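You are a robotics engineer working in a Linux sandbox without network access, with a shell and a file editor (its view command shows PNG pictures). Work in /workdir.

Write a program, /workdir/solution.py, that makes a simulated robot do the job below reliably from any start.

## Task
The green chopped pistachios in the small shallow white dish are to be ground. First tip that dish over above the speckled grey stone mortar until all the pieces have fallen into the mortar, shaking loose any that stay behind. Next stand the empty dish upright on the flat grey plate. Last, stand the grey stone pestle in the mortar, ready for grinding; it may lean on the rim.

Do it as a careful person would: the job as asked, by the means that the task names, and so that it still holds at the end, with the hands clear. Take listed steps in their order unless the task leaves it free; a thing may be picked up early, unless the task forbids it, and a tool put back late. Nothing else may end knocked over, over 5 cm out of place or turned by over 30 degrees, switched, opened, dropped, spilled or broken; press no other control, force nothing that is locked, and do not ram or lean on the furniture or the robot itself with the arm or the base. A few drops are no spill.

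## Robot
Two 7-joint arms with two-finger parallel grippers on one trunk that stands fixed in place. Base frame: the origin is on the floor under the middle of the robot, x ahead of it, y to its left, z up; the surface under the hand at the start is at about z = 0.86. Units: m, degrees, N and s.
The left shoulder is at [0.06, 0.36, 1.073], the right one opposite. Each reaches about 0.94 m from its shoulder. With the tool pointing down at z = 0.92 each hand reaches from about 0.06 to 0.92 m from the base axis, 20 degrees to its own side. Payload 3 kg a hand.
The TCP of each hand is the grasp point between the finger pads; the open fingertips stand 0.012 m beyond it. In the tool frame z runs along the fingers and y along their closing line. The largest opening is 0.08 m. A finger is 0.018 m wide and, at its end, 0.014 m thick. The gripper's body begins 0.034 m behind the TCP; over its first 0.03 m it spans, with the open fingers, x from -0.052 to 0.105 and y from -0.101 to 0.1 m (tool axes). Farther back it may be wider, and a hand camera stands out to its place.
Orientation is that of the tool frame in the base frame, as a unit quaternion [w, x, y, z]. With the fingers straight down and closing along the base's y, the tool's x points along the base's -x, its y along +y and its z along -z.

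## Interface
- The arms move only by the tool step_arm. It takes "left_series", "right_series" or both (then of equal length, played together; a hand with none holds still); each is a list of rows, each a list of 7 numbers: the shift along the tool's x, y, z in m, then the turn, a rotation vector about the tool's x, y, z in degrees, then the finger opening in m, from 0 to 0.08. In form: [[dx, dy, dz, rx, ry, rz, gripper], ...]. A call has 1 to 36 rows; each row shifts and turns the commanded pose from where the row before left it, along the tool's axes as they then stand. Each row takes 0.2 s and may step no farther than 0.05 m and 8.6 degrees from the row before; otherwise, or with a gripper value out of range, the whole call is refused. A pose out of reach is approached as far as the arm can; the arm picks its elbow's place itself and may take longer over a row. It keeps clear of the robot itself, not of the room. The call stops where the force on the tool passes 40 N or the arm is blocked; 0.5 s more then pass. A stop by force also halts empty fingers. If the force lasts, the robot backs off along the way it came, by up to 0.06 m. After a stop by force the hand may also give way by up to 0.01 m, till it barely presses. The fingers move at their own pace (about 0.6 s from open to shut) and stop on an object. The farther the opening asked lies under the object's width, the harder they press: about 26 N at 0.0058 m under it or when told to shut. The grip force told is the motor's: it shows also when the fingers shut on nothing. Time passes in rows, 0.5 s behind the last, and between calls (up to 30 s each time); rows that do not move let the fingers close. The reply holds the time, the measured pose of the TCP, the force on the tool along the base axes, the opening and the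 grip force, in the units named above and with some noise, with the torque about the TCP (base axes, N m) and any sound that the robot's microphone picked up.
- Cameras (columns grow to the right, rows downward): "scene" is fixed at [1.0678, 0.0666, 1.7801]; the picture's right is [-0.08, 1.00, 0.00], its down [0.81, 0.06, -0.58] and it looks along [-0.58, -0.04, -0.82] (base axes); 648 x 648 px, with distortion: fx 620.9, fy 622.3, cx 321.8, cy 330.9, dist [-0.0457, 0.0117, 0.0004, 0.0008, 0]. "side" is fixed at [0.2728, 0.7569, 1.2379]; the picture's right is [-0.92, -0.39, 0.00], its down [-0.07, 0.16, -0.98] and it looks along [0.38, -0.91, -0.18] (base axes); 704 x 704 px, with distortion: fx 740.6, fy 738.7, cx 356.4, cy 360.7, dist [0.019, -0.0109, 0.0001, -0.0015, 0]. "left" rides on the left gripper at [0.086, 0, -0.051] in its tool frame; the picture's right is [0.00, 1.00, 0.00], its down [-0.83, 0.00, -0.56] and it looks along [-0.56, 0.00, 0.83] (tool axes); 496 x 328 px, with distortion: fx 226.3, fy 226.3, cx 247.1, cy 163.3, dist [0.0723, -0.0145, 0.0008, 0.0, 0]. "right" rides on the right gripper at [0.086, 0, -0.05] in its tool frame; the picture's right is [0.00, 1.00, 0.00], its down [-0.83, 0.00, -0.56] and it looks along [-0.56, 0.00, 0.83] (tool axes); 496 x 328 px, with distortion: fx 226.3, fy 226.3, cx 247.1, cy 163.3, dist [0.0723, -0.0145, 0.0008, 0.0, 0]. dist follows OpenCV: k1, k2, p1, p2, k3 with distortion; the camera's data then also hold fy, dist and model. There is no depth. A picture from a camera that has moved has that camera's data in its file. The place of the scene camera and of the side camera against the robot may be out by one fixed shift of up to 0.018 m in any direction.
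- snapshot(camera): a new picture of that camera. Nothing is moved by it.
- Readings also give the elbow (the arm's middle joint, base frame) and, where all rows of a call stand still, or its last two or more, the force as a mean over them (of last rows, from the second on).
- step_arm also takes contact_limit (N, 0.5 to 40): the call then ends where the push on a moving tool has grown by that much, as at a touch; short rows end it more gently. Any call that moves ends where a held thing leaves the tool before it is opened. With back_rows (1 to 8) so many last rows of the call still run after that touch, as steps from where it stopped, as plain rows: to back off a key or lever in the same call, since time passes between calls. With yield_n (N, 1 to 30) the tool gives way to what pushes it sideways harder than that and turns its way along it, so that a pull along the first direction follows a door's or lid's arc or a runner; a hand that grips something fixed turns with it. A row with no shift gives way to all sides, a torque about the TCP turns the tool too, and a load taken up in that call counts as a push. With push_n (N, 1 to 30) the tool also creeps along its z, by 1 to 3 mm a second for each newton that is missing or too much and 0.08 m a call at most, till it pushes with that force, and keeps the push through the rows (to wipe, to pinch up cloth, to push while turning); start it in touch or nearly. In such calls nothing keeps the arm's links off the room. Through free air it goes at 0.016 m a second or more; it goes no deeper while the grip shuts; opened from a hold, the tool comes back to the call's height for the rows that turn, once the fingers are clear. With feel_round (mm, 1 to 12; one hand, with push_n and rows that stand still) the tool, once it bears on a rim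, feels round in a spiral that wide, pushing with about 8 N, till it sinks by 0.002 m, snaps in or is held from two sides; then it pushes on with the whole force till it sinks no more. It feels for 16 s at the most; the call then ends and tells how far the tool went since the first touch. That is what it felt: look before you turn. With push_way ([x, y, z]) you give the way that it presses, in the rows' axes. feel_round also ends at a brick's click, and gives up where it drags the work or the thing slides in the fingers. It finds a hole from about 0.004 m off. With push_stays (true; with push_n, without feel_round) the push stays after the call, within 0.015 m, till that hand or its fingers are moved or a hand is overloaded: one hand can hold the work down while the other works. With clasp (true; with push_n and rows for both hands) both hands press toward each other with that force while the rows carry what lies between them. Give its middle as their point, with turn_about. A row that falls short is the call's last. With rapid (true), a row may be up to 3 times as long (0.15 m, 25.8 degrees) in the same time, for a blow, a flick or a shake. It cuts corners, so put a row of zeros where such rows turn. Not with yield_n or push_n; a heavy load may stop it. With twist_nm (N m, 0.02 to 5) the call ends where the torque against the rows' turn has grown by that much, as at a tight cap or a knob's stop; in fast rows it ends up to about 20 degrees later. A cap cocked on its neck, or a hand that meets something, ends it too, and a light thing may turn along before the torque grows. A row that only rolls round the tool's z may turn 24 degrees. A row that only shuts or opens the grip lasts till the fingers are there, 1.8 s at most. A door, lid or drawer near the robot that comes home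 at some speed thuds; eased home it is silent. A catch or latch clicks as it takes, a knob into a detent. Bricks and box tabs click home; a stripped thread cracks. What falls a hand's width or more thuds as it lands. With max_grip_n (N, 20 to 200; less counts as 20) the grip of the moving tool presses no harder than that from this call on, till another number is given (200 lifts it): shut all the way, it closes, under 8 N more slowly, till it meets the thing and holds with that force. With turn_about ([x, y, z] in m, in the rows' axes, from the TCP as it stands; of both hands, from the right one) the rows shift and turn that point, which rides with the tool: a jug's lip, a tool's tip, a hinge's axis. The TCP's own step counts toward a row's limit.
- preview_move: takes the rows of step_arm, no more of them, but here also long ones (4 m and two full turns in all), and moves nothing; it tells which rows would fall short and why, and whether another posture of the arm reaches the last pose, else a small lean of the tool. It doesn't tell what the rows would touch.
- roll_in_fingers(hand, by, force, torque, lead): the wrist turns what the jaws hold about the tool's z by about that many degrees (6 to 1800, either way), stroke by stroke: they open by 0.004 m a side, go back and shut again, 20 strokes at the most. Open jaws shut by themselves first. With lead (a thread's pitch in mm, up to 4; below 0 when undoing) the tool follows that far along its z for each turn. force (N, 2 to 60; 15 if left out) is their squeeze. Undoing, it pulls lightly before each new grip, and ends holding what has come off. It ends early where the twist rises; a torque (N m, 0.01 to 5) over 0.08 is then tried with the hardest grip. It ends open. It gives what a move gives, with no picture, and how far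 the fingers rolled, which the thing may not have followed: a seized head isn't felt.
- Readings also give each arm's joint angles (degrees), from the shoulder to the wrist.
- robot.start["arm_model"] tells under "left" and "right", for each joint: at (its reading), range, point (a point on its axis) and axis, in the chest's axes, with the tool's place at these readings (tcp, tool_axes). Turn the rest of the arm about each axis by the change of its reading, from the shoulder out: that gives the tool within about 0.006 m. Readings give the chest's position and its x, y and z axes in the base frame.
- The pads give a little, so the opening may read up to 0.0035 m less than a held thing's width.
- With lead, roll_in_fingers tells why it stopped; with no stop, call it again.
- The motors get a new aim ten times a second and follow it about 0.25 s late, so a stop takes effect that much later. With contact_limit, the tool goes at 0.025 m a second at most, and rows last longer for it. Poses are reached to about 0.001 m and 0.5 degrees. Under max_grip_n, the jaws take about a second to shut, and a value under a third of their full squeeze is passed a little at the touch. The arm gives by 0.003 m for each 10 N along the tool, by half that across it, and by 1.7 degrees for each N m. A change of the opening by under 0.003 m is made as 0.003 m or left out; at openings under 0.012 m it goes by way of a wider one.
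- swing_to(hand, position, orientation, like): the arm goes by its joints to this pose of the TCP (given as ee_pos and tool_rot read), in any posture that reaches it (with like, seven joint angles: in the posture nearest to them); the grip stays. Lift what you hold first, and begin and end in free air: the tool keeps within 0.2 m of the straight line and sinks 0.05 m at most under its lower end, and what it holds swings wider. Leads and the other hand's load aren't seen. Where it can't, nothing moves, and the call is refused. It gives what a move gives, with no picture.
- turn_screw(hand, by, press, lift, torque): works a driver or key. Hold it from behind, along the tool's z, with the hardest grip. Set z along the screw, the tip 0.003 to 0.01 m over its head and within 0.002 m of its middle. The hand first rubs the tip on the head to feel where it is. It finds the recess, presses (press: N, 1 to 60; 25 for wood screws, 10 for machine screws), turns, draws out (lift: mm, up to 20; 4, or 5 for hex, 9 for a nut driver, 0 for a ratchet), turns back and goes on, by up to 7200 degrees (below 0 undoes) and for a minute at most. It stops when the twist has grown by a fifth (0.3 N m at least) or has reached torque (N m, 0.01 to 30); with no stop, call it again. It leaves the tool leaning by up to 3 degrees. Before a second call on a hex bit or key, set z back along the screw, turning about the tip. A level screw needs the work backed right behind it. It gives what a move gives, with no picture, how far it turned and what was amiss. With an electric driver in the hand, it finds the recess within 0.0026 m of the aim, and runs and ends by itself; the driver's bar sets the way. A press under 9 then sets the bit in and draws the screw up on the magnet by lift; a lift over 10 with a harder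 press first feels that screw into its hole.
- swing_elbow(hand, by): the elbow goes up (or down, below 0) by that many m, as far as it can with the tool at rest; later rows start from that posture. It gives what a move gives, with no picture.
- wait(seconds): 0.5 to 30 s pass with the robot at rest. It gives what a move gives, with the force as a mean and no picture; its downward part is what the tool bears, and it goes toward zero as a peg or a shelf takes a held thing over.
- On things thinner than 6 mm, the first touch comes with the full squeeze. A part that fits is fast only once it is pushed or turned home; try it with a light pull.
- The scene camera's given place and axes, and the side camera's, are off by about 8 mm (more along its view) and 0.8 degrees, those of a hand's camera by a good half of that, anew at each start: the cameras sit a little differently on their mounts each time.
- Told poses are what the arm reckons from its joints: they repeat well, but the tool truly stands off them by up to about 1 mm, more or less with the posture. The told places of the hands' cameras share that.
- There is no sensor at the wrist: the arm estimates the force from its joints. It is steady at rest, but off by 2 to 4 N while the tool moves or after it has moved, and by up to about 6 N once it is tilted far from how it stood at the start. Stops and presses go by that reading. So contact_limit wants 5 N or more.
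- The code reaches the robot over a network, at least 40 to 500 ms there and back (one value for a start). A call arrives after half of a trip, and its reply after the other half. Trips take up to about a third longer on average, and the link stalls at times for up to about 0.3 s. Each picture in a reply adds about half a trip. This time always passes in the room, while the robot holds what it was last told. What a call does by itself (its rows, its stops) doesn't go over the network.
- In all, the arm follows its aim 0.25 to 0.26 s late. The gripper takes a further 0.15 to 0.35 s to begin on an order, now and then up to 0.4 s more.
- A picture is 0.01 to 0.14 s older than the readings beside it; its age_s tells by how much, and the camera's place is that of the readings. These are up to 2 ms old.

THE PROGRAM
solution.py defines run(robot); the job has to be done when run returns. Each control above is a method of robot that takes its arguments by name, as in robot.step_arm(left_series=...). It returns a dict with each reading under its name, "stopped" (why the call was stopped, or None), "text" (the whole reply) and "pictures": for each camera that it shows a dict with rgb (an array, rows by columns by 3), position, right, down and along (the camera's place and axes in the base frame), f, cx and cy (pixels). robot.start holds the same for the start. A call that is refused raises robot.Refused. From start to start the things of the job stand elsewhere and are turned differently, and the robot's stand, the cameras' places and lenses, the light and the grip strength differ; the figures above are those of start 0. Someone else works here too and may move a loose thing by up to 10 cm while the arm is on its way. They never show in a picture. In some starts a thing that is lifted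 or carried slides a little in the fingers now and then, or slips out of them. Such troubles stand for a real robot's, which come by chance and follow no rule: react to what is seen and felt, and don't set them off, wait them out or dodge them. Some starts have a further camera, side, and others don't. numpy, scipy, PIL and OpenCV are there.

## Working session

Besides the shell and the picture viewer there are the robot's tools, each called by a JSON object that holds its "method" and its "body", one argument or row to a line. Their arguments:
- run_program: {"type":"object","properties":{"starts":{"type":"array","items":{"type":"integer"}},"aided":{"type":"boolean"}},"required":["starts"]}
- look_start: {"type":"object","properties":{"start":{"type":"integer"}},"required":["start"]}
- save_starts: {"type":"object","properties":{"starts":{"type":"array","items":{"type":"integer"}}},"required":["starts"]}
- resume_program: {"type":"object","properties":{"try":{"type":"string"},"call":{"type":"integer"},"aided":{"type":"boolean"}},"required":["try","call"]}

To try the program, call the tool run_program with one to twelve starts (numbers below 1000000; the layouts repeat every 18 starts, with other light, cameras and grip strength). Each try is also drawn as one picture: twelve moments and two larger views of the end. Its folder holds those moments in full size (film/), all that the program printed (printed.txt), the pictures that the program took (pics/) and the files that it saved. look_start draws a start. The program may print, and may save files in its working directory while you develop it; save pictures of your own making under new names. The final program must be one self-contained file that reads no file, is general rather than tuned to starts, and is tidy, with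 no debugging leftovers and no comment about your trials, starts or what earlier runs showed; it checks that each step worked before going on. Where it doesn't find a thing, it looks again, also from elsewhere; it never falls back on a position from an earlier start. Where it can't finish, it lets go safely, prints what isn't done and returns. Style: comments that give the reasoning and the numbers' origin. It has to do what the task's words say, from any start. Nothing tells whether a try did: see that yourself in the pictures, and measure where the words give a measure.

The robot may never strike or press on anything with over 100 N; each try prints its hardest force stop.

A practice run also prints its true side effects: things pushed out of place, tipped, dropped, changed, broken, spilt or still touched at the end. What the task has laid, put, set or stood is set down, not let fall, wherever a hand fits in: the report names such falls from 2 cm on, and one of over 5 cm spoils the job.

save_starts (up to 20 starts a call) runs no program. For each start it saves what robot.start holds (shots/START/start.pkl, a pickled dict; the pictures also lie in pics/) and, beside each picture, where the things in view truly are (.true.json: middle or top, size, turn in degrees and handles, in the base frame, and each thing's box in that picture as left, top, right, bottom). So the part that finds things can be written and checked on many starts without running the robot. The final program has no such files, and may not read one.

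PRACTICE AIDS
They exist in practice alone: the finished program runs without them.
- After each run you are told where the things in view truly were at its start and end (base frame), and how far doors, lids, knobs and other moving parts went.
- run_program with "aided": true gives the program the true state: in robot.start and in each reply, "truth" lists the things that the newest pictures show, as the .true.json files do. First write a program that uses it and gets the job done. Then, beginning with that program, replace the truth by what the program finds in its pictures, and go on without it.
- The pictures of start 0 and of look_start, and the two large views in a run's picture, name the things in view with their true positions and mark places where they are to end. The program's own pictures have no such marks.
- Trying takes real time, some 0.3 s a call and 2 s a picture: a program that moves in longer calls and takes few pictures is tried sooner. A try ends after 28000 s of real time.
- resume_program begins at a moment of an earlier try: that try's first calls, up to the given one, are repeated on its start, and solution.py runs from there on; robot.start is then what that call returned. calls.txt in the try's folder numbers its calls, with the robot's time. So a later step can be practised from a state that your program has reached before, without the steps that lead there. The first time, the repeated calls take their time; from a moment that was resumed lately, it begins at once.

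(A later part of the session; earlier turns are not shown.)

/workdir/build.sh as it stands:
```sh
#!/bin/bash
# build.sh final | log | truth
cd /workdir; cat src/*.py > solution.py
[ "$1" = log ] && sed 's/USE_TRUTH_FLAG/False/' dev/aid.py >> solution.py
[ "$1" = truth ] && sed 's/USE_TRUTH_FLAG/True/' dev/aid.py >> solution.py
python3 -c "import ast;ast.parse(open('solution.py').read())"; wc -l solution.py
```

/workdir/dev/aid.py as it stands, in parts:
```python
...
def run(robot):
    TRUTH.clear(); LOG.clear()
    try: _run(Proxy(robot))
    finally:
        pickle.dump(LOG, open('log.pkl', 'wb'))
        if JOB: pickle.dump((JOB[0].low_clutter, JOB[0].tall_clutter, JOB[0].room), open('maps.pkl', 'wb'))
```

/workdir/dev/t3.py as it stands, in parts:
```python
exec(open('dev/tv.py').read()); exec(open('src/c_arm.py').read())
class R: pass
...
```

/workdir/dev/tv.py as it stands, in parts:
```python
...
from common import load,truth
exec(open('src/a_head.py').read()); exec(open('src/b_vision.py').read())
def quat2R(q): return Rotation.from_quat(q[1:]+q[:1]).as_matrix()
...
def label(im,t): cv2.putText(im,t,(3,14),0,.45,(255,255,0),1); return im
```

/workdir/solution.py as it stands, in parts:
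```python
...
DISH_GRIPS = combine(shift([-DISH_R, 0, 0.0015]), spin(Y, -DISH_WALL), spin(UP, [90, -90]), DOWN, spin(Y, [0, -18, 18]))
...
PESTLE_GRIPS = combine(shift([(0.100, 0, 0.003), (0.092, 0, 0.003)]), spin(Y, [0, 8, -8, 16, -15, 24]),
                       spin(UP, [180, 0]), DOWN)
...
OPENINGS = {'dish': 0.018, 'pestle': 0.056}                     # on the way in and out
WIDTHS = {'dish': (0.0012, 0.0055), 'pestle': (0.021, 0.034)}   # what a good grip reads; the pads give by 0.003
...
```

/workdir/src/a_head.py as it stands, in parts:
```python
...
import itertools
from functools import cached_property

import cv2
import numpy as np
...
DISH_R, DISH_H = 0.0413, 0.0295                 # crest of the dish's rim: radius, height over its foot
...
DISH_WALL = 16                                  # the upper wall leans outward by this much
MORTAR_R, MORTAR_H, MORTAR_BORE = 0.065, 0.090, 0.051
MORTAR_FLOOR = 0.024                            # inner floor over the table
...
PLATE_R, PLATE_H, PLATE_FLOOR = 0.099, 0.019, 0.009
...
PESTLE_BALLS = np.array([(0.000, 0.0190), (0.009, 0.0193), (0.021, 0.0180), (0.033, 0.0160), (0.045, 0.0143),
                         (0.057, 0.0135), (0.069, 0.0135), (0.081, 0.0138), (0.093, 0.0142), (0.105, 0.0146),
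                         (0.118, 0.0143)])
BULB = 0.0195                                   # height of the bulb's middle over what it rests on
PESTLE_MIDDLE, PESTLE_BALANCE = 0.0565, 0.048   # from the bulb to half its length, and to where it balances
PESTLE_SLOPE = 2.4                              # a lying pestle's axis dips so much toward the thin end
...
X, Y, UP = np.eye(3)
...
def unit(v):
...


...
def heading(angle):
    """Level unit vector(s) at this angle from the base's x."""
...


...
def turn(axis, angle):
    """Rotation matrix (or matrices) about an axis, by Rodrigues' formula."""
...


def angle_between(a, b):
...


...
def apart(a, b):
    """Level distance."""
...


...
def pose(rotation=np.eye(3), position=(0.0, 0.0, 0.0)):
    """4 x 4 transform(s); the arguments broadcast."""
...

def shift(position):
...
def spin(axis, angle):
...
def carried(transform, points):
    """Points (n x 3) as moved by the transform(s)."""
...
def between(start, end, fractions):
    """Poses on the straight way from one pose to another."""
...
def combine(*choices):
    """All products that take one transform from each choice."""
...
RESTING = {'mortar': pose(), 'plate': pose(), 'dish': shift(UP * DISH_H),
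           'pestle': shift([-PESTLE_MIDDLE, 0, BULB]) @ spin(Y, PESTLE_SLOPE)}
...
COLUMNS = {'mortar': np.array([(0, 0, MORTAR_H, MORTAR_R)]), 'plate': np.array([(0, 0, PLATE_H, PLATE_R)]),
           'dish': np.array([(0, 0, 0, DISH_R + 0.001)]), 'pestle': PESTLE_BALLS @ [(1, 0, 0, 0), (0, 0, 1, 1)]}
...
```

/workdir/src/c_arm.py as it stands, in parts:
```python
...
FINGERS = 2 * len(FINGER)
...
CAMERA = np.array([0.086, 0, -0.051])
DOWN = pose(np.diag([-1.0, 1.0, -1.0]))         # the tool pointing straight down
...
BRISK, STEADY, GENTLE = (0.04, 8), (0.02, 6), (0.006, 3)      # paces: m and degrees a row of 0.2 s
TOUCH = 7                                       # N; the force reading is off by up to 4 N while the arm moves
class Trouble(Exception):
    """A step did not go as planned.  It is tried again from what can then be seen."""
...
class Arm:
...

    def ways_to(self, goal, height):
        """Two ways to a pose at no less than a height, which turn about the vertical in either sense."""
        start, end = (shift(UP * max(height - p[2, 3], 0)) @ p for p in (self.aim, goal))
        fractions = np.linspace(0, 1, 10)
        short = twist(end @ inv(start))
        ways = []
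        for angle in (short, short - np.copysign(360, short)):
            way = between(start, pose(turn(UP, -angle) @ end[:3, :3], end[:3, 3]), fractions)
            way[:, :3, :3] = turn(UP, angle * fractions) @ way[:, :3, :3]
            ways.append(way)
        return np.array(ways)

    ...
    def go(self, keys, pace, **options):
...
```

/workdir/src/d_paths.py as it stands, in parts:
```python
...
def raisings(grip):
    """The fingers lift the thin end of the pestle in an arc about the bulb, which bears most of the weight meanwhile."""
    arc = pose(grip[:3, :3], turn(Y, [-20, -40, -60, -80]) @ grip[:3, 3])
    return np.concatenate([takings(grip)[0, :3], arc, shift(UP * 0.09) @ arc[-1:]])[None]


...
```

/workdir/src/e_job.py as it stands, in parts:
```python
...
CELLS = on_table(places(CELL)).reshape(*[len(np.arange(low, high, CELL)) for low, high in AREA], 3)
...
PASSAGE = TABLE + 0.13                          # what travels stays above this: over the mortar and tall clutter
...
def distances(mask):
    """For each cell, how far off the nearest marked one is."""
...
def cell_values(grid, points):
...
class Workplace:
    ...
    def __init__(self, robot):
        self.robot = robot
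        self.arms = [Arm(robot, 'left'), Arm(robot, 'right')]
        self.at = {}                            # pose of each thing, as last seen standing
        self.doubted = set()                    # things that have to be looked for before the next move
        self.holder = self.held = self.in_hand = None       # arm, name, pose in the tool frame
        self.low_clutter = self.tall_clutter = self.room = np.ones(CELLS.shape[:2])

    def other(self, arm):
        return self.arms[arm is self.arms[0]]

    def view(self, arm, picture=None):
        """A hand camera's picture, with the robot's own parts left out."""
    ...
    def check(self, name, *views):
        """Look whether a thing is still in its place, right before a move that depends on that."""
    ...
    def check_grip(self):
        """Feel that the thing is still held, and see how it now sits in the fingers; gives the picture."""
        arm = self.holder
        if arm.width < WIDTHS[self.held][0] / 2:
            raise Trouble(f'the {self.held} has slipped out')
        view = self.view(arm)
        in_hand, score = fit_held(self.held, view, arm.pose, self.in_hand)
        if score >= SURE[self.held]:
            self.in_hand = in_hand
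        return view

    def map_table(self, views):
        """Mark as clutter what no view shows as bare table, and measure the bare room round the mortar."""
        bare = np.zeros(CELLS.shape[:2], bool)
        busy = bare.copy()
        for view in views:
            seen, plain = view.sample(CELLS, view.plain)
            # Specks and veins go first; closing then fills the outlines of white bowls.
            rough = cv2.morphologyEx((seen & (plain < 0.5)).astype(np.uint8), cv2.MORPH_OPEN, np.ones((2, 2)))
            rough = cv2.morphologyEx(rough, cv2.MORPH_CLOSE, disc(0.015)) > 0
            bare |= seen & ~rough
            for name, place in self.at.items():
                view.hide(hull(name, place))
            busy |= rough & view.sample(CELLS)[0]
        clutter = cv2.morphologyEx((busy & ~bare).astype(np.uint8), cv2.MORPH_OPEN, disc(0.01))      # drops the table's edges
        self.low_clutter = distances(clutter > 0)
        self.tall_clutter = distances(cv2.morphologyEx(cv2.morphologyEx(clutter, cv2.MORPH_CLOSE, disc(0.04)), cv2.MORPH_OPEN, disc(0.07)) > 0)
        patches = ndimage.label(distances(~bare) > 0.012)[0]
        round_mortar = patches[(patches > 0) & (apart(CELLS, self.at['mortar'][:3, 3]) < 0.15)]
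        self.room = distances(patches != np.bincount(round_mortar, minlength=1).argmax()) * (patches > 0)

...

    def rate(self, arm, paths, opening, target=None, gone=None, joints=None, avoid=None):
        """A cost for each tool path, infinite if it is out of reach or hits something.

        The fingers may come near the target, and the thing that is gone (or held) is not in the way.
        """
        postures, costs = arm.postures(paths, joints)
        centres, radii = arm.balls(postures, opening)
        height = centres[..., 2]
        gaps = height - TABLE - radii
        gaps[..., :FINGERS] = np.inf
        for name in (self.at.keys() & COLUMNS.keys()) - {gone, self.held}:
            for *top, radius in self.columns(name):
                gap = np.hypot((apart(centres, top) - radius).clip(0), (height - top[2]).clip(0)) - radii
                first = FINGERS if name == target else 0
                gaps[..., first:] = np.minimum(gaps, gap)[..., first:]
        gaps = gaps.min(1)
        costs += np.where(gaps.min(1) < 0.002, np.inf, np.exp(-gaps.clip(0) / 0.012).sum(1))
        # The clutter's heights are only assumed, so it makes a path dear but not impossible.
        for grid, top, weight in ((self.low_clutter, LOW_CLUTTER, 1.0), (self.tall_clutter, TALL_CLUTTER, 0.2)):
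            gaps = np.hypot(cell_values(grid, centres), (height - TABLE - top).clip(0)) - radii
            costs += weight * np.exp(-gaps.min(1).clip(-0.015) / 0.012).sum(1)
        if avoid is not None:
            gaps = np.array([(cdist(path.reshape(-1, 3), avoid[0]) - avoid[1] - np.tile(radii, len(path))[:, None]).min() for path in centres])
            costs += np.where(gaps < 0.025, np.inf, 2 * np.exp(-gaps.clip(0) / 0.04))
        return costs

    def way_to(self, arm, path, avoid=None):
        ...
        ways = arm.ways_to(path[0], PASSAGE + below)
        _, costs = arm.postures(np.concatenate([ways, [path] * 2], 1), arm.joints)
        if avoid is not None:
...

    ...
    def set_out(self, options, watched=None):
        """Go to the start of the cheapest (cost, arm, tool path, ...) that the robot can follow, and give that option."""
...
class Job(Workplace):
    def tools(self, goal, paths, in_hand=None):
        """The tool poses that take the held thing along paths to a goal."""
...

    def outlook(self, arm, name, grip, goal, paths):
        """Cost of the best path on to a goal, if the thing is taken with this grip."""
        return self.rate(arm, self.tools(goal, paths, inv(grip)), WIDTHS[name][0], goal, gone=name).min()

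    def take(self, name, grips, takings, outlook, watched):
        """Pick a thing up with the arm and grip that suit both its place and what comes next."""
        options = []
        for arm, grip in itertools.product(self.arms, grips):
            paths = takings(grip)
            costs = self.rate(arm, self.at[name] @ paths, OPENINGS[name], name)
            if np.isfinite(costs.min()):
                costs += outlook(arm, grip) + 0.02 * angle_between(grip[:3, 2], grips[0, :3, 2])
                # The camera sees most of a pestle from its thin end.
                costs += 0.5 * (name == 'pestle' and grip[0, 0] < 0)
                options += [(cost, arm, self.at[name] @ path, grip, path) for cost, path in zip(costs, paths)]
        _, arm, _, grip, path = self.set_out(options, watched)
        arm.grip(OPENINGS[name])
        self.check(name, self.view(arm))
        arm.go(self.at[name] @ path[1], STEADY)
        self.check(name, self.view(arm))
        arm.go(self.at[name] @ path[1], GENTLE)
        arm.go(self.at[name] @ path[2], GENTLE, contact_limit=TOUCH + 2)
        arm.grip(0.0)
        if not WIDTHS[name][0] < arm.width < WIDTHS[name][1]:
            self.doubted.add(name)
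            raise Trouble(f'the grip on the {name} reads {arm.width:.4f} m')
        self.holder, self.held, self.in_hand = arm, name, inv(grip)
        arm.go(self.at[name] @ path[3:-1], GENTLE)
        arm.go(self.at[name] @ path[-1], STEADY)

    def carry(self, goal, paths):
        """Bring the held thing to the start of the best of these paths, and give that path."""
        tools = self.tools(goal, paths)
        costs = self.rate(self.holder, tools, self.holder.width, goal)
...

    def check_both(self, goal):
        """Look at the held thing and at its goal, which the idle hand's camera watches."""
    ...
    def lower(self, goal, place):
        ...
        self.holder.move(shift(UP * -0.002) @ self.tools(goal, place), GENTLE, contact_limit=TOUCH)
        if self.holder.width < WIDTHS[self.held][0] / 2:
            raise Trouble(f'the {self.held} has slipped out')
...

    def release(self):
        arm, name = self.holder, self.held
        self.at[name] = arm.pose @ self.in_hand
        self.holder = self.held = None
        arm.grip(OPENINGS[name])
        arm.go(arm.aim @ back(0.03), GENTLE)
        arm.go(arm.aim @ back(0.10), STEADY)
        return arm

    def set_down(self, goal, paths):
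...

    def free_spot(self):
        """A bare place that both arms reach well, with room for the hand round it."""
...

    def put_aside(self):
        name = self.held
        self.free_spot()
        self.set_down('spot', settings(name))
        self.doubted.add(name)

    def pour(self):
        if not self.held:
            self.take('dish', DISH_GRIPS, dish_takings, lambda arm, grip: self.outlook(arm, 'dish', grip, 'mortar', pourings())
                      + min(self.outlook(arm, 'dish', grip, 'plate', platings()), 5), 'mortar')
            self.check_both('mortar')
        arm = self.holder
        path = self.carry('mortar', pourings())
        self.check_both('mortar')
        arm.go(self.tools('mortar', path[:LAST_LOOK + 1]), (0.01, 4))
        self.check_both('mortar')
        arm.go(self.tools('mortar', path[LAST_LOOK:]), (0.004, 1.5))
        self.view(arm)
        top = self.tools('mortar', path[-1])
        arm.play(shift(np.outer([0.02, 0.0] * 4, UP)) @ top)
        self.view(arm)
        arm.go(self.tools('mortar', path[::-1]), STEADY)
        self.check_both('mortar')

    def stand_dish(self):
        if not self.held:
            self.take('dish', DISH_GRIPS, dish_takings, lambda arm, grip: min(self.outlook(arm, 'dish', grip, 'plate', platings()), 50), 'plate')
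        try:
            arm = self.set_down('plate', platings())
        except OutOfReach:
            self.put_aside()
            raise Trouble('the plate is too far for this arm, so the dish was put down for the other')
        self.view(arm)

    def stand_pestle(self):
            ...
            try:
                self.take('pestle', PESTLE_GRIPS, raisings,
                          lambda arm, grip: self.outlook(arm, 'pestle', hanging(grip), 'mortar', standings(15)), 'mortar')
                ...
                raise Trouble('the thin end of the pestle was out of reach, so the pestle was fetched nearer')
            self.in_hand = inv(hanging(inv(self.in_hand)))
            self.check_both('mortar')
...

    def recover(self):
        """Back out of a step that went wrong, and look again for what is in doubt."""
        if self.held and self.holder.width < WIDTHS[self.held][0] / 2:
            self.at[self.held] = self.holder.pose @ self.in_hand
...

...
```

```bash
cd /workdir; python3 - <<'EOF'
s=open('src/c_arm.py').read()
s=s.replace('''        start, end = (shift(UP * max(height - p[2, 3], 0)) @ p for p in (self.aim, goal))
''','''        # At full stretch the hand can only rise if it also comes nearer.
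        start, end = (shift((UP + unit((self.shoulder - p[:3, 3]) * [1, 1, 0]) / 2) * max(height - p[2, 3], 0)) @ p
                      for p in (self.aim, goal))
''')
open('src/c_arm.py','w').write(s)
s=open('src/d_paths.py').read()
s=s.replace("arc, shift(UP * 0.09) @ arc[-1:]])[None]","arc, [shift(UP * 0.20) @ grip]])[None]")
open('src/d_paths.py','w').write(s)
EOF
./build.sh truth; python3 dev/fake.py q $(seq 0 17) 2>&1 | grep -v "^The job is done"
```

```text
1174 solution.py
== 0 cpu 3.7 sim 101 pics 27
== 1 cpu 3.3 sim 94 pics 27
== 2 cpu 3.7 sim 95 pics 27
== 3 cpu 4.4 sim 98 pics 27
== 4 cpu 4.2 sim 94 pics 27
== 5 cpu 4.0 sim 104 pics 27
== 6 cpu 6.1 sim 135 pics 32
Trying again: the thin end of the pestle was out of reach, so the pestle was fetched nearer.
== 7 cpu 4.0 sim 105 pics 27
== 8 cpu 4.5 sim 103 pics 27
== 9 cpu 3.4 sim 99 pics 27
== 10 cpu 7.2 sim 144 pics 32
Trying again: the thin end of the pestle was out of reach, so the pestle was fetched nearer.
== 11 cpu 8.6 sim 166 pics 37
Trying again: the thin end of the pestle was out of reach, so the pestle was fetched nearer.
Trying again: the thin end of the pestle was out of reach, so the pestle was fetched nearer.
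== 12 cpu 4.2 sim 105 pics 27
== 13 cpu 4.4 sim 97 pics 27
== 14 cpu 4.7 sim 103 pics 27
== 15 cpu 4.2 sim 106 pics 27
== 16 cpu 11.6 sim 65 pics 19
Trying again: no arm has a way there.
Trying again: no arm has a way there.
Trying again: no arm has a way there.
Trying again: no arm has a way there.
Trying again: no arm has a way there.
Trying again: no arm has a way there.
Giving up: a step went wrong too often.
Not done: the pestle does not stand in the mortar.
== 17 cpu 3.6 sim 103 pics 27
```

```bash
cd /workdir; cat > src/d_paths.py <<'EOF'


# ---------------------------------------------------------------- grips and paths

# A path is a row of key poses of the held thing (or of the empty tool) in the frame of the thing it leads to.
# The functions give many paths that are all the same to the task, but not to the arm.
YAWS = spin(UP, np.arange(0.0, 360, 15))[:, None]
# Level moves that a lying pestle may be given.
SLIDES = shift(heading(np.arange(0.0, 360, 30)) * np.array([0.07, 0.12])[:, None, None]).reshape(-1, 4, 4)

# Tipping: (angle, the lip's place ahead of the mortar's middle, its height over the rim).  The lip stays as low
# as the foot of the dish, and later the palm, allow, and a little short because the pieces fall forward.
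TIPPING = np.array([(0, 0.030, 0.065), (25, 0.015, 0.045), (50, 0.0, 0.032), (70, -0.008, 0.025), (90, -0.010, 0.025),
                    (105, -0.010, 0.040), (118, -0.008, 0.054), (128, -0.005, 0.070)])
LAST_LOOK = 3                                   # index of the last angle at which no piece moves yet
PESTLE_LEAN = 32                                # by the mortar's shape, the shaft meets the rim at 36 degrees


def back(distance):
    """A step back along the fingers."""
    return shift(UP * -distance)


def reaching(grip):
    """Tool poses over the thing, just short of it, and on it."""
    return [grip @ back(0.135), grip @ back(0.04), grip]


def liftings(grip):
    return YAWS @ np.array([*reaching(grip), shift(UP * 0.03) @ grip, grip @ back(0.135)])


def raisings(grip):
    """The fingers lift the thin end of the pestle in an arc about the bulb, which bears most of the weight meanwhile."""
    arc = pose(grip[:3, :3], turn(Y, [-20, -40, -60, -80]) @ grip[:3, 3])
    return np.array([[*reaching(grip), *arc, shift(UP * 0.20) @ grip]])


def slidings(grip):
    """The pestle is eased off the table by 3 mm and drawn along."""
    eased = shift(UP * 0.003) @ grip
    slides = spin(Y, -PESTLE_SLOPE) @ SLIDES @ spin(Y, PESTLE_SLOPE)
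    return np.array([[*reaching(grip), eased, *between(eased, slide @ eased, [0.5, 1]), slide @ grip] for slide in slides])


def hanging(grip):
    """The grip once the pestle has swung in it, which friction ends about 15 degrees short of plumb."""
    return pose(turn(Y, 75) @ grip[:3, :3], grip[:3, 3])


class Hold(NamedTuple):
    """A way to take a thing."""
    name: str
    grips: np.ndarray                           # tool poses in the thing's frame; the first is the ideal
    paths: Callable                             # from a grip to the tool paths that take the thing with it
    opening: float                              # on the way in and out
    widths: tuple                               # what a good grip reads; the pads give by up to 0.003


# The dish is wider than the jaws open, so they pinch its wall, leaning as the wall does, and only just deep
# enough for the pads to bear: the inner finger then stays over the pieces.  A sideways lean adds reach.
BY_RIM = Hold('dish', combine(shift([-DISH_R, 0, 0.0015]), spin(Y, -DISH_WALL), spin(UP, [90, -90]), DOWN, spin(Y, [0, -18, 18])),
              liftings, 0.018, (0.0012, 0.0055))
# The pinch holds only about 0.05 N m, so the pestle swings in it as in a hinge.  Taken near its thin end (no
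# more of which may stick out than fits under the palm), it hangs bulb down by itself.
BY_THIN_END = Hold('pestle', combine(shift([(0.100, 0, 0.003), (0.092, 0, 0.003)]), spin(Y, [0, 8, -8, 16, -15, 24]),
                                     spin(UP, [180, 0]), DOWN), raisings, 0.056, (0.021, 0.033))
# If the thin end is too far off, or too near the mortar for the palm, the pestle is first moved by another part.
BY_ANY_PART = Hold('pestle', combine(shift([(PESTLE_BALANCE, 0, 0.003), (0.005, 0, 0.002)]), spin(UP, [0, 25, -25]),
                                     spin(Y, [0, 12, -12]), spin(X, [0, 12, -12]), spin(UP, [180, 0]), DOWN),
                   slidings, 0.066, (0.021, 0.042))


def pourings():
    """The lip opposite the grip goes down: no finger is in the way, and the weight does not twist the pinch."""
    angle, ahead, height = TIPPING.T
    return YAWS @ shift(np.outer(ahead, X) + np.outer(MORTAR_H + height, UP)) @ spin(Y, angle) @ shift(X * -DISH_R)


def settings(height=0.0, short=0.0):
    """The dish comes from the side of the grip down on a surface at this height, so much short of the middle."""
    return YAWS @ shift([(-short - 0.03, 0, height + 0.12), (-short, 0, height + 0.025), (-short, 0, height)]) @ RESTING['dish']


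def platings():
    """The plate's floor is flat to 0.055 m from its middle, so the foot may stand 0.02 m off it to spare reach."""
    return np.concatenate([settings(PLATE_FLOOR), settings(PLATE_FLOOR, 0.02)])


def standings(hang):
    """The bulb goes straight down to the floor as the pestle hangs (so far off plumb), then it leans on the rim."""
    heights = np.array([MORTAR_H + 0.03, MORTAR_FLOOR + 0.03, MORTAR_FLOOR, MORTAR_FLOOR]) + BULB
    return YAWS @ shift(np.outer(heights, UP)) @ spin(Y, np.array([hang, hang, hang, PESTLE_LEAN]) - 90)


def lookouts(distances, slants):
    """Tool poses from which the camera sees the origin, at 28 degrees from the fingers and so clear of them."""
    return combine(YAWS[::2], spin(Y, slants), shift(np.outer(distances, UP)), spin(Y, -28), spin(UP, 180), DOWN,
                   shift(-CAMERA))[:, None]
EOF
python3 - <<'EOF'
s=open('src/a_head.py').read()
s=s.replace("from functools import cached_property\n","from functools import cached_property\nfrom typing import Callable, NamedTuple\n")
open('src/a_head.py','w').write(s)
s=open('src/e_job.py').read()
s=s.replace("self.holder = self.held = self.in_hand = None       # arm, name, pose in the tool frame","self.holder = self.hold = self.in_hand = None       # arm, Hold, and the thing's pose in the tool frame")
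s=s.replace("self.low_clutter = self.tall_clutter = self.room = ","self.low_clutter = self.tall_clutter = self.inland = ")
s=s.replace('''    def other(self, arm):''','''    @property
    def held(self):
        return self.hold.name if self.hold else None

    def slipped(self):
        return self.hold is not None and self.holder.width < self.hold.widths[0] / 2

    def other(self, arm):''')
s=s.replace("if arm.width < WIDTHS[self.held][0] / 2:","if self.slipped():").replace("if self.holder.width < WIDTHS[self.held][0] / 2:","if self.slipped():").replace("if self.held and self.holder.width < WIDTHS[self.held][0] / 2:","if self.slipped():")
s=s.replace("self.holder = self.held = None","self.holder = self.hold = None")
old=s[s.index("        patches = ndimage.label"):s.index("    def rate(")]
new='''        # The table top is taken to be the hull of the bare patch that the mortar stands in.
        patches = ndimage.label(distances(~bare) > 0.012)[0]
        counts = np.bincount(patches[apart(CELLS, self.at['mortar'][:3, 3]) < 0.15], minlength=2)
        top = np.zeros(bare.shape, np.uint8)
        if patches.any():
            cv2.fillConvexPoly(top, cv2.convexHull(cv2.findNonZero((patches == counts[1:].argmax() + 1).astype(np.uint8))), 1)
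        self.inland = distances(top == 0)

    def obstacles(self, gone=None):
        """(name, top, radius) of the columns of the things that stand on the table."""
        for name in sorted((self.at.keys() & COLUMNS.keys()) - {gone, self.held}):
            for top, radius in zip(carried(self.at[name], COLUMNS[name][:, :3]), COLUMNS[name][:, 3]):
                yield name, top, radius

    def room(self, points, gone=None):
        """How much bare table there is round these points."""
        return np.min([cell_values(np.minimum(self.low_clutter, self.inland), points)]
                      + [apart(points, top) - radius for _, top, radius in self.obstacles(gone)], 0)

'''
s=s.replace(old,new)
old=s[s.index("        for name in (self.at.keys() & COLUMNS.keys()) - {gone, self.held}:"):s.index("        gaps = gaps.min(1)\n")]
new='''        for name, top, radius in self.obstacles(gone):
            gap = np.hypot((apart(centres, top) - radius).clip(0), (height - top[2]).clip(0)) - radii
            first = FINGERS if name == target else 0
            gaps[..., first:] = np.minimum(gaps, gap)[..., first:]
'''
s=s.replace(old,new)
old=s[s.index("    def outlook("):s.index("    def carry(")]
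new='''    def outlook(self, arm, name, grip, goal, paths):
        """Cost of the best path on to a goal, if the thing is taken with this grip."""
        return self.rate(arm, self.tools(goal, paths, inv(grip)), 0.01, goal, gone=name).min()

    def take(self, hold, outlook, watched=None):
        """Pick a thing up with the arm and grip that suit both its place and the outlook on what comes next."""
        name, ideal = hold.name, hold.grips[0]
        paths = np.array([hold.paths(grip) for grip in hold.grips])
        options = []
        for arm in self.arms:
            rated = self.rate(arm, self.at[name] @ np.concatenate(paths), hold.opening, name).reshape(paths.shape[:2])
            for grip, choices, costs in zip(hold.grips, paths, rated):
                if np.isfinite(costs.min()):
                    askew = angle_between(grip[:3, 2], ideal[:3, 2]) + np.degrees(np.arccos(min(abs(grip[:3, 1] @ ideal[:3, 1]), 1)))
                    # The camera sees most of a pestle from its thin end.
                    costs = costs + outlook(arm, grip) + 0.02 * askew + 0.5 * (name == 'pestle' and grip[0, 0] < 0)
                    options += [(cost, arm, self.at[name] @ path, grip, path) for cost, path in zip(costs, choices)]
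        _, arm, _, grip, path = self.set_out(options, watched)
        arm.grip(hold.opening)
        self.check(name, self.view(arm))
        arm.go(self.at[name] @ path[1], STEADY)
        self.check(name, self.view(arm))
        arm.go(self.at[name] @ path[1], GENTLE)
        arm.go(self.at[name] @ path[2], GENTLE, contact_limit=TOUCH + 2)
        arm.grip(0.0)
        if not hold.widths[0] < arm.width < hold.widths[1]:
            self.doubted.add(name)
            raise Trouble(f'the grip on the {name} reads {arm.width:.4f} m')
        self.holder, self.hold, self.in_hand = arm, hold, inv(grip)
        arm.go(self.at[name] @ path[3:-1], GENTLE)
        arm.go(self.at[name] @ path[-1], STEADY)

'''
s=s.replace(old,new)
s=s.replace('''        arm, name = self.holder, self.held
        self.at[name] = arm.pose @ self.in_hand
        self.holder = self.hold = None
        arm.grip(OPENINGS[name])
''','''        arm, hold = self.holder, self.hold
        self.at[hold.name] = arm.pose @ self.in_hand
        self.holder = self.hold = None
        arm.grip(hold.opening)
''')
old=s[s.index("    def free_spot("):s.index("            self.check_both('mortar')\n        arm = self.holder\n        path = self.carry('mortar', pourings())")]
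new='''    def put_aside(self):
        """Stand the dish on a bare spot that both arms reach well, with room for the hand round it."""
        reach = np.max([apart(CELLS, arm.shoulder) for arm in self.arms], 0)
        worth = 5 * self.room(CELLS).clip(max=0.10) - reach.clip(0.72)
        self.at['spot'] = shift(CELLS.reshape(-1, 3)[worth.argmax()])
        self.set_down('spot', settings())

    def slide_pestle(self):
        """Draw the pestle over bare table to where its thin end can be taken."""
        slides = spin(Y, -PESTLE_SLOPE) @ SLIDES
        ends = self.at['pestle'] @ slides @ spin(Y, PESTLE_SLOPE)
        raised = np.concatenate([raisings(grip) for grip in BY_THIN_END.grips])
        costs = np.min([self.rate(arm, np.concatenate(ends[:, None, None] @ raised), BY_THIN_END.opening, gone='pestle')
                        .reshape(len(ends), -1).min(1) for arm in self.arms], 0).clip(max=20)
        swept = carried(np.array([between(self.at['pestle'], end, [0.25, 0.5, 0.75, 1]) for end in ends]), np.outer(PESTLE_BALLS[:, 0], X))
        room = self.room(swept, 'pestle') - PESTLE_BALLS[:, 1]
        room_now = self.room(carried(self.at['pestle'], np.outer(PESTLE_BALLS[:, 0], X)), 'pestle') - PESTLE_BALLS[:, 1]
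        costs += np.where(room.min((1, 2)) < min(room_now.min(), 0.015), np.inf, 2 * np.exp(-room[:, -1].min(1) / 0.03))
        # Held by the bulb, the pestle trails its thin end on the table, so it can only be pulled.
        sideways = np.where(angle_between(SLIDES[:, :3, 3], -X) > 35, np.inf, 1.0)
        self.take(BY_ANY_PART, lambda arm, grip: costs + (sideways if grip[0, 3] < PESTLE_BALANCE / 2 else 0))
        self.release()

    def pour(self):
        if not self.held:
            self.take(BY_RIM, lambda arm, grip: self.outlook(arm, 'dish', grip, 'mortar', pourings())
                      + min(self.outlook(arm, 'dish', grip, 'plate', platings()), 5), 'mortar')
'''
s=s.replace(old,new)
s=s.replace("self.take('dish', DISH_GRIPS, dish_takings, lambda","self.take(BY_RIM, lambda")
old=s[s.index("                self.take('pestle', PESTLE_GRIPS"):s.index("            self.in_hand = inv(hanging(")]
new='''                self.take(BY_THIN_END, lambda arm, grip: self.outlook(arm, 'pestle', hanging(grip), 'mortar', standings(15)), 'mortar')
            except OutOfReach:
                self.slide_pestle()
                self.doubted.add('pestle')
                raise Trouble('the hand could not get at the thin end of the pestle, so the pestle was moved')
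'''
s=s.replace(old,new)
s=s.replace('''            self.put_aside()
            raise Trouble('the plate''','''            self.put_aside()
            raise Trouble('the plate''')
open('src/e_job.py','w').write(s)
s=open('dev/aid.py').read().replace("JOB[0].room)","JOB[0].inland)"); open('dev/aid.py','w').write(s)
EOF
./build.sh truth; python3 dev/fake.py q $(seq 0 17) 2>&1 | grep -v "^The job is done"; python3 dev/fake.py v 16 | tail -42 | cut -c1-130
```

```text
1220 solution.py
== 0 cpu 3.3 sim 101 pics 27
== 1 cpu 2.7 sim 94 pics 27
== 2 cpu 2.9 sim 95 pics 27
== 3 cpu 3.5 sim 98 pics 27
== 4 cpu 3.4 sim 94 pics 27
== 5 cpu 3.1 sim 104 pics 27
== 6 cpu 7.7 sim 133 pics 30
Trying again: the hand could not get at the thin end of the pestle, so the pestle was moved.
== 7 cpu 2.9 sim 105 pics 27
== 8 cpu 3.1 sim 103 pics 27
== 9 cpu 2.9 sim 99 pics 27
== 10 cpu 10.8 sim 76 pics 21
Trying again: the hand could not get at the thin end of the pestle, so the pestle was moved.
Giving up: the pestle cannot be found.
Traceback (most recent call last):
  File "/workdir/dev/fake.py", line 40, in <module>
    with contextlib.redirect_stdout(b): run(f)
                                        ~~~^^^
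  File "solution.py", line 1217, in run
    try: _run(Proxy(robot))
         ~~~~^^^^^^^^^^^^^^
  File "solution.py", line 1148, in run
    job.retire()
    ~~~~~~~~~~^^
  File "solution.py", line 1126, in retire
    self.set_out([(0, arm, arm.rest[None])])
    ~~~~~~~~~~~~^^^^^^^^^^^^^^^^^^^^^^^^^^^^
  File "solution.py", line 934, in set_out
    raise OutOfReach('no arm has a way there')
OutOfReach: no arm has a way there
  t=48.6 left n=29 p=[0.394, -0.351, 1.02] w=0.0035 gf=0 F=0 q=[68.0, 42.0, -1.0, 66.0, -14.0, 62.0, -32.0] stop=None 
    held dish tilt 0 off [-0.2 -0.4  0. ]
  t=50.1 left n=5 p=[0.423, -0.359, 0.925] w=0.0035 gf=0 F=0 q=[66.0, 52.0, -1.0, 63.0, -14.0, 55.0, -32.0] stop=None 
    held dish tilt 0 off [-0.2 -0.1  0. ]
  t=51.6 left n=5 p=[0.423, -0.359, 0.898] w=0.0035 gf=0 F=0 q=[66.0, 54.0, -1.0, 64.0, -14.0, 53.0, -32.0] stop=None 
  t=52.3 left n=1 p=[0.423, -0.359, 0.898] w=0.018 gf=0 F=0 q=[66.0, 54.0, -1.0, 64.0, -14.0, 53.0, -32.0] stop=None 
  t=53.8 left n=5 p=[0.415, -0.357, 0.927] w=0.018 gf=0 F=0 q=[67.0, 51.0, -1.0, 66.0, -14.0, 54.0, -32.0] stop=None 
  t=55.3 left n=5 p=[0.388, -0.35, 1.023] w=0.018 gf=0 F=0 q=[68.0, 41.0, -1.0, 68.0, -14.0, 62.0, -32.0] stop=None 
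  t=59.6 left n=19 p=[0.732, 0.237, 1.017] w=0.018 gf=0 F=0 q=[10.0, 29.0, -1.0, 86.0, 7.0, 69.0, -103.0] stop=None 
  t=60.3 left n=1 p=[0.732, 0.237, 1.017] w=0.066 gf=0 F=0 q=[10.0, 29.0, -1.0, 86.0, 7.0, 69.0, -103.0] stop=None 
  t=61.8 left n=5 p=[0.724, 0.228, 0.923] w=0.066 gf=0 F=0 q=[11.0, 33.0, -1.0, 93.0, 8.0, 58.0, -104.0] stop=None 
  t=63.7 left n=7 p=[0.721, 0.224, 0.883] w=0.066 gf=0 F=0 q=[11.0, 36.0, -1.0, 94.0, 9.0, 54.0, -104.0] stop=None 
  t=64.4 left n=1 p=[0.721, 0.224, 0.883] w=0.027 gf=0 F=0 q=[11.0, 36.0, -1.0, 94.0, 9.0, 54.0, -104.0] stop=None 
  t=67.5 left n=13 p=[0.791, 0.231, 0.886] w=0.027 gf=0 F=0 q=[9.0, 49.0, -1.0, 71.0, 8.0, 64.0, -104.0] stop=None 
  t=68.2 left n=1 p=[0.791, 0.231, 0.883] w=0.027 gf=0 F=0 q=[9.0, 49.0, -1.0, 71.0, 8.0, 64.0, -104.0] stop=None 
  t=68.9 left n=1 p=[0.791, 0.231, 0.883] w=0.066 gf=0 F=0 q=[9.0, 49.0, -1.0, 71.0, 8.0, 64.0, -104.0] stop=None 
  t=70.4 left n=5 p=[0.793, 0.234, 0.913] w=0.066 gf=0 F=0 q=[9.0, 48.0, -1.0, 69.0, 8.0, 67.0, -104.0] stop=None 
  t=71.9 left n=5 p=[0.801, 0.244, 1.012] w=0.066 gf=0 F=0 q=[8.0, 45.0, -1.0, 59.0, 7.0, 80.0, -103.0] stop=None 
Trying again: the hand could not get at the thin end of the pestle, so the pestle was moved.
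  t=74.4 left n=10 p=[0.774, 0.272, 1.105] w=0.066 gf=0 F=0 q=[10.0, 22.0, -1.0, 88.0, -13.0, 57.0, -135.0] stop=None 
  t=78.5 right n=18 p=[0.487, -0.051, 1.176] w=0.08 gf=0 F=0 q=[28.0, -15.0, 6.0, 124.0, 11.0, 56.0, -32.0] stop=None 
  t=81.0 left n=10 p=[0.797, 0.174, 1.013] w=0.066 gf=0 F=0 q=[16.0, 47.0, -1.0, 57.0, -5.0, 79.0, -68.0] stop=None 
  t=81.7 left n=1 p=[0.797, 0.174, 1.013] w=0.056 gf=0 F=0 q=[16.0, 47.0, -1.0, 57.0, -5.0, 79.0, -68.0] stop=None 
  t=83.2 left n=5 p=[0.796, 0.184, 0.918] w=0.056 gf=0 F=0 q=[15.0, 49.0, -1.0, 66.0, -5.0, 67.0, -68.0] stop=None 
  t=85.1 left n=7 p=[0.795, 0.188, 0.878] w=0.056 gf=0 F=0 q=[15.0, 52.0, -1.0, 68.0, -5.0, 63.0, -67.0] stop=None 
  t=85.8 left n=1 p=[0.795, 0.188, 0.878] w=0.027 gf=0 F=0 q=[15.0, 52.0, -1.0, 68.0, -5.0, 63.0, -67.0] stop=None 
  t=91.1 left n=24 p=[0.788, 0.257, 0.974] w=0.027 gf=0 F=0 q=[10.0, 40.0, -1.0, 73.0, -5.0, 68.0, -73.0] stop=None 
  t=93.0 left n=7 p=[0.797, 0.168, 1.077] w=0.027 gf=0 F=0 q=[16.0, 50.0, -1.0, 41.0, -5.0, 91.0, -68.0] stop=None 
    held pestle tilt 0 off [ 0.2 -0.2  0.5]
  t=95.3 right n=9 p=[0.608, -0.083, 1.176] w=0.08 gf=0 F=0 q=[17.0, 5.0, 6.0, 99.0, 16.0, 70.0, -72.0] stop=None 
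  t=100.2 left n=22 p=[0.608, 0.13, 1.086] w=0.027 gf=0 F=0 q=[25.0, 9.0, -1.0, 105.0, -5.0, 69.0, -64.0] stop=None 
    held pestle tilt 0 off [-0.1 -0.5  0.1]
  t=100.9 left n=1 p=[0.608, 0.13, 1.086] w=0.027 gf=0 F=0 q=[25.0, 9.0, -1.0, 105.0, -5.0, 69.0, -64.0] stop=None 
  t=103.6 left n=11 p=[0.608, 0.13, 1.02] w=0.027 gf=0 F=0 q=[25.0, 12.0, -1.0, 110.0, -6.0, 60.0, -63.0] stop=None 
  t=105.3 left n=6 p=[0.608, 0.13, 0.988] w=0.027 gf=0 F=0 q=[25.0, 14.0, -1.0, 112.0, -6.0, 56.0, -63.0] stop=None 
  t=106.6 left n=4 p=[0.608, 0.114, 0.983] w=0.027 gf=0 F=0 q=[29.0, 19.0, -1.0, 106.0, -16.0, 65.0, -54.0] stop=None 
  t=107.3 left n=1 p=[0.608, 0.114, 0.983] w=0.056 gf=0 F=0 q=[29.0, 19.0, -1.0, 106.0, -16.0, 65.0, -54.0] stop=None 
  t=108.8 left n=5 p=[0.608, 0.105, 1.011] w=0.056 gf=0 F=0 q=[30.0, 18.0, -1.0, 103.0, -16.0, 68.0, -54.0] stop=None 
  t=110.3 left n=5 p=[0.608, 0.076, 1.107] w=0.056 gf=0 F=0 q=[33.0, 17.0, -1.0, 90.0, -14.0, 82.0, -55.0] stop=None 
  t=114.4 left n=18 p=[0.585, 0.355, 1.232] w=0.056 gf=0 F=0 q=[2.0, -6.0, -1.0, 102.0, -0.0, 84.0, 1.0] stop=None 
  t=118.5 right n=18 p=[0.579, -0.227, 1.222] w=0.08 gf=0 F=0 q=[8.0, -5.0, 6.0, 102.0, 0.0, 83.0, 14.0] stop=None 
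The job is done.
```

```bash
cd /workdir; python3 dev/fake.py v 10 2>&1 | grep -v "^  File\|^    [a-z~^]" | tail -22 | cut -c1-130
```

```text
  t=52.7 left n=20 p=[0.481, -0.285, 1.02] w=0.0035 gf=0 F=0 q=[55.0, 40.0, 8.0, 70.0, -21.0, 63.0, -21.0] stop=None 
  t=54.2 left n=5 p=[0.511, -0.285, 0.925] w=0.0035 gf=0 F=0 q=[52.0, 49.0, 8.0, 69.0, -23.0, 56.0, -21.0] stop=None 
  t=55.7 left n=5 p=[0.511, -0.285, 0.898] w=0.0035 gf=0 F=0 q=[52.0, 51.0, 8.0, 69.0, -24.0, 53.0, -20.0] stop=None 
  t=56.4 left n=1 p=[0.511, -0.285, 0.898] w=0.018 gf=0 F=0 q=[52.0, 51.0, 8.0, 69.0, -24.0, 53.0, -20.0] stop=None 
  t=57.9 left n=5 p=[0.502, -0.285, 0.927] w=0.018 gf=0 F=0 q=[53.0, 48.0, 8.0, 71.0, -23.0, 55.0, -20.0] stop=None 
  t=59.4 left n=5 p=[0.475, -0.285, 1.023] w=0.018 gf=0 F=0 q=[55.0, 39.0, 8.0, 71.0, -21.0, 63.0, -21.0] stop=None 
  t=63.7 left n=19 p=[0.719, 0.049, 1.015] w=0.018 gf=0 F=0 q=[20.0, 47.0, 8.0, 55.0, -1.0, 89.0, -39.0] stop=None 
  t=64.4 left n=1 p=[0.719, 0.049, 1.015] w=0.066 gf=0 F=0 q=[20.0, 47.0, 8.0, 55.0, -1.0, 89.0, -39.0] stop=None 
  t=65.9 left n=5 p=[0.702, 0.05, 0.922] w=0.066 gf=0 F=0 q=[20.0, 45.0, 8.0, 72.0, -1.0, 74.0, -38.0] stop=None 
  t=67.8 left n=7 p=[0.694, 0.05, 0.883] w=0.066 gf=0 F=0 q=[20.0, 46.0, 8.0, 76.0, -2.0, 68.0, -38.0] stop=None 
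  t=68.5 left n=1 p=[0.694, 0.05, 0.883] w=0.027 gf=0 F=0 q=[20.0, 46.0, 8.0, 76.0, -2.0, 68.0, -38.0] stop=None 
  t=71.6 left n=13 p=[0.755, 0.085, 0.888] w=0.027 gf=0 F=0 q=[17.0, 58.0, 8.0, 55.0, -3.0, 78.0, -42.0] stop=None 
  t=72.3 left n=1 p=[0.755, 0.085, 0.885] w=0.027 gf=0 F=0 q=[17.0, 58.0, 8.0, 55.0, -3.0, 78.0, -42.0] stop=None 
  t=73.0 left n=1 p=[0.755, 0.085, 0.885] w=0.066 gf=0 F=0 q=[17.0, 58.0, 8.0, 55.0, -3.0, 78.0, -42.0] stop=None 
  t=74.5 left n=5 p=[0.76, 0.085, 0.914] w=0.066 gf=0 F=0 q=[17.0, 58.0, 8.0, 49.0, -3.0, 83.0, -42.0] stop=None 
  t=76.0 left n=5 p=[0.779, 0.084, 1.013] w=0.066 gf=0 F=0 q=[18.0, 65.0, 8.0, 27.0, -4.0, 100.0, -43.0] stop=None 
Trying again: the hand could not get at the thin end of the pestle, so the pestle was moved.
Giving up: the pestle cannot be found.
Traceback (most recent call last):
OutOfReach: no arm has a way there
```

```bash
cd /workdir; python3 - <<'EOF'
s=open('src/c_arm.py').read()
old=s[s.index("    def ways_to("):s.index("        fractions = np.linspace(0, 1, 10)")]
new='''    def raised(self, place, height):
        """A pose brought up to a height.  It also comes nearer, for at full stretch the hand cannot rise otherwise."""
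        return shift((UP + unit((self.shoulder - place[:3, 3]) * [1, 1, 0]) / 2) * max(height - place[2, 3], 0)) @ place

    def ways_to(self, goal, height):
        """Two ways to a pose at no less than a height, which turn about the vertical in either sense."""
        start, end = self.raised(self.aim, height), self.raised(goal, height)
'''
s=s.replace(old,new); open('src/c_arm.py','w').write(s)
s=open('src/e_job.py').read()
s=s.replace("np.concatenate([ways, [path] * 2], 1), arm.joints)","np.concatenate([ways[:, 1:], [path] * 2], 1), arm.joints)")
s=s.replace('''        arm.go(arm.aim @ back(0.03), GENTLE)
        arm.go(arm.aim @ back(0.10), STEADY)
''','''        arm.go(arm.aim @ back(0.05), (0.01, 3))
        arm.go(arm.raised(arm.aim, max(PASSAGE + 0.03, arm.aim[2, 3] + 0.05)), STEADY)
''')
open('src/e_job.py','w').write(s)
EOF
./build.sh truth; python3 dev/fake.py q $(seq 10 17) 2>&1 | grep -v "^The job is done"
```

```text
1222 solution.py
== 10 cpu 6.9 sim 122 pics 30
Trying again: the hand could not get at the thin end of the pestle, so the pestle was moved.
== 11 cpu 7.2 sim 120 pics 30
Trying again: the hand could not get at the thin end of the pestle, so the pestle was moved.
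== 12 cpu 2.6 sim 105 pics 27
== 13 cpu 2.7 sim 97 pics 27
== 14 cpu 3.1 sim 103 pics 27
== 15 cpu 2.6 sim 106 pics 27
== 16 cpu 7.1 sim 118 pics 30
Trying again: the hand could not get at the thin end of the pestle, so the pestle was moved.
== 17 cpu 2.8 sim 102 pics 27
```

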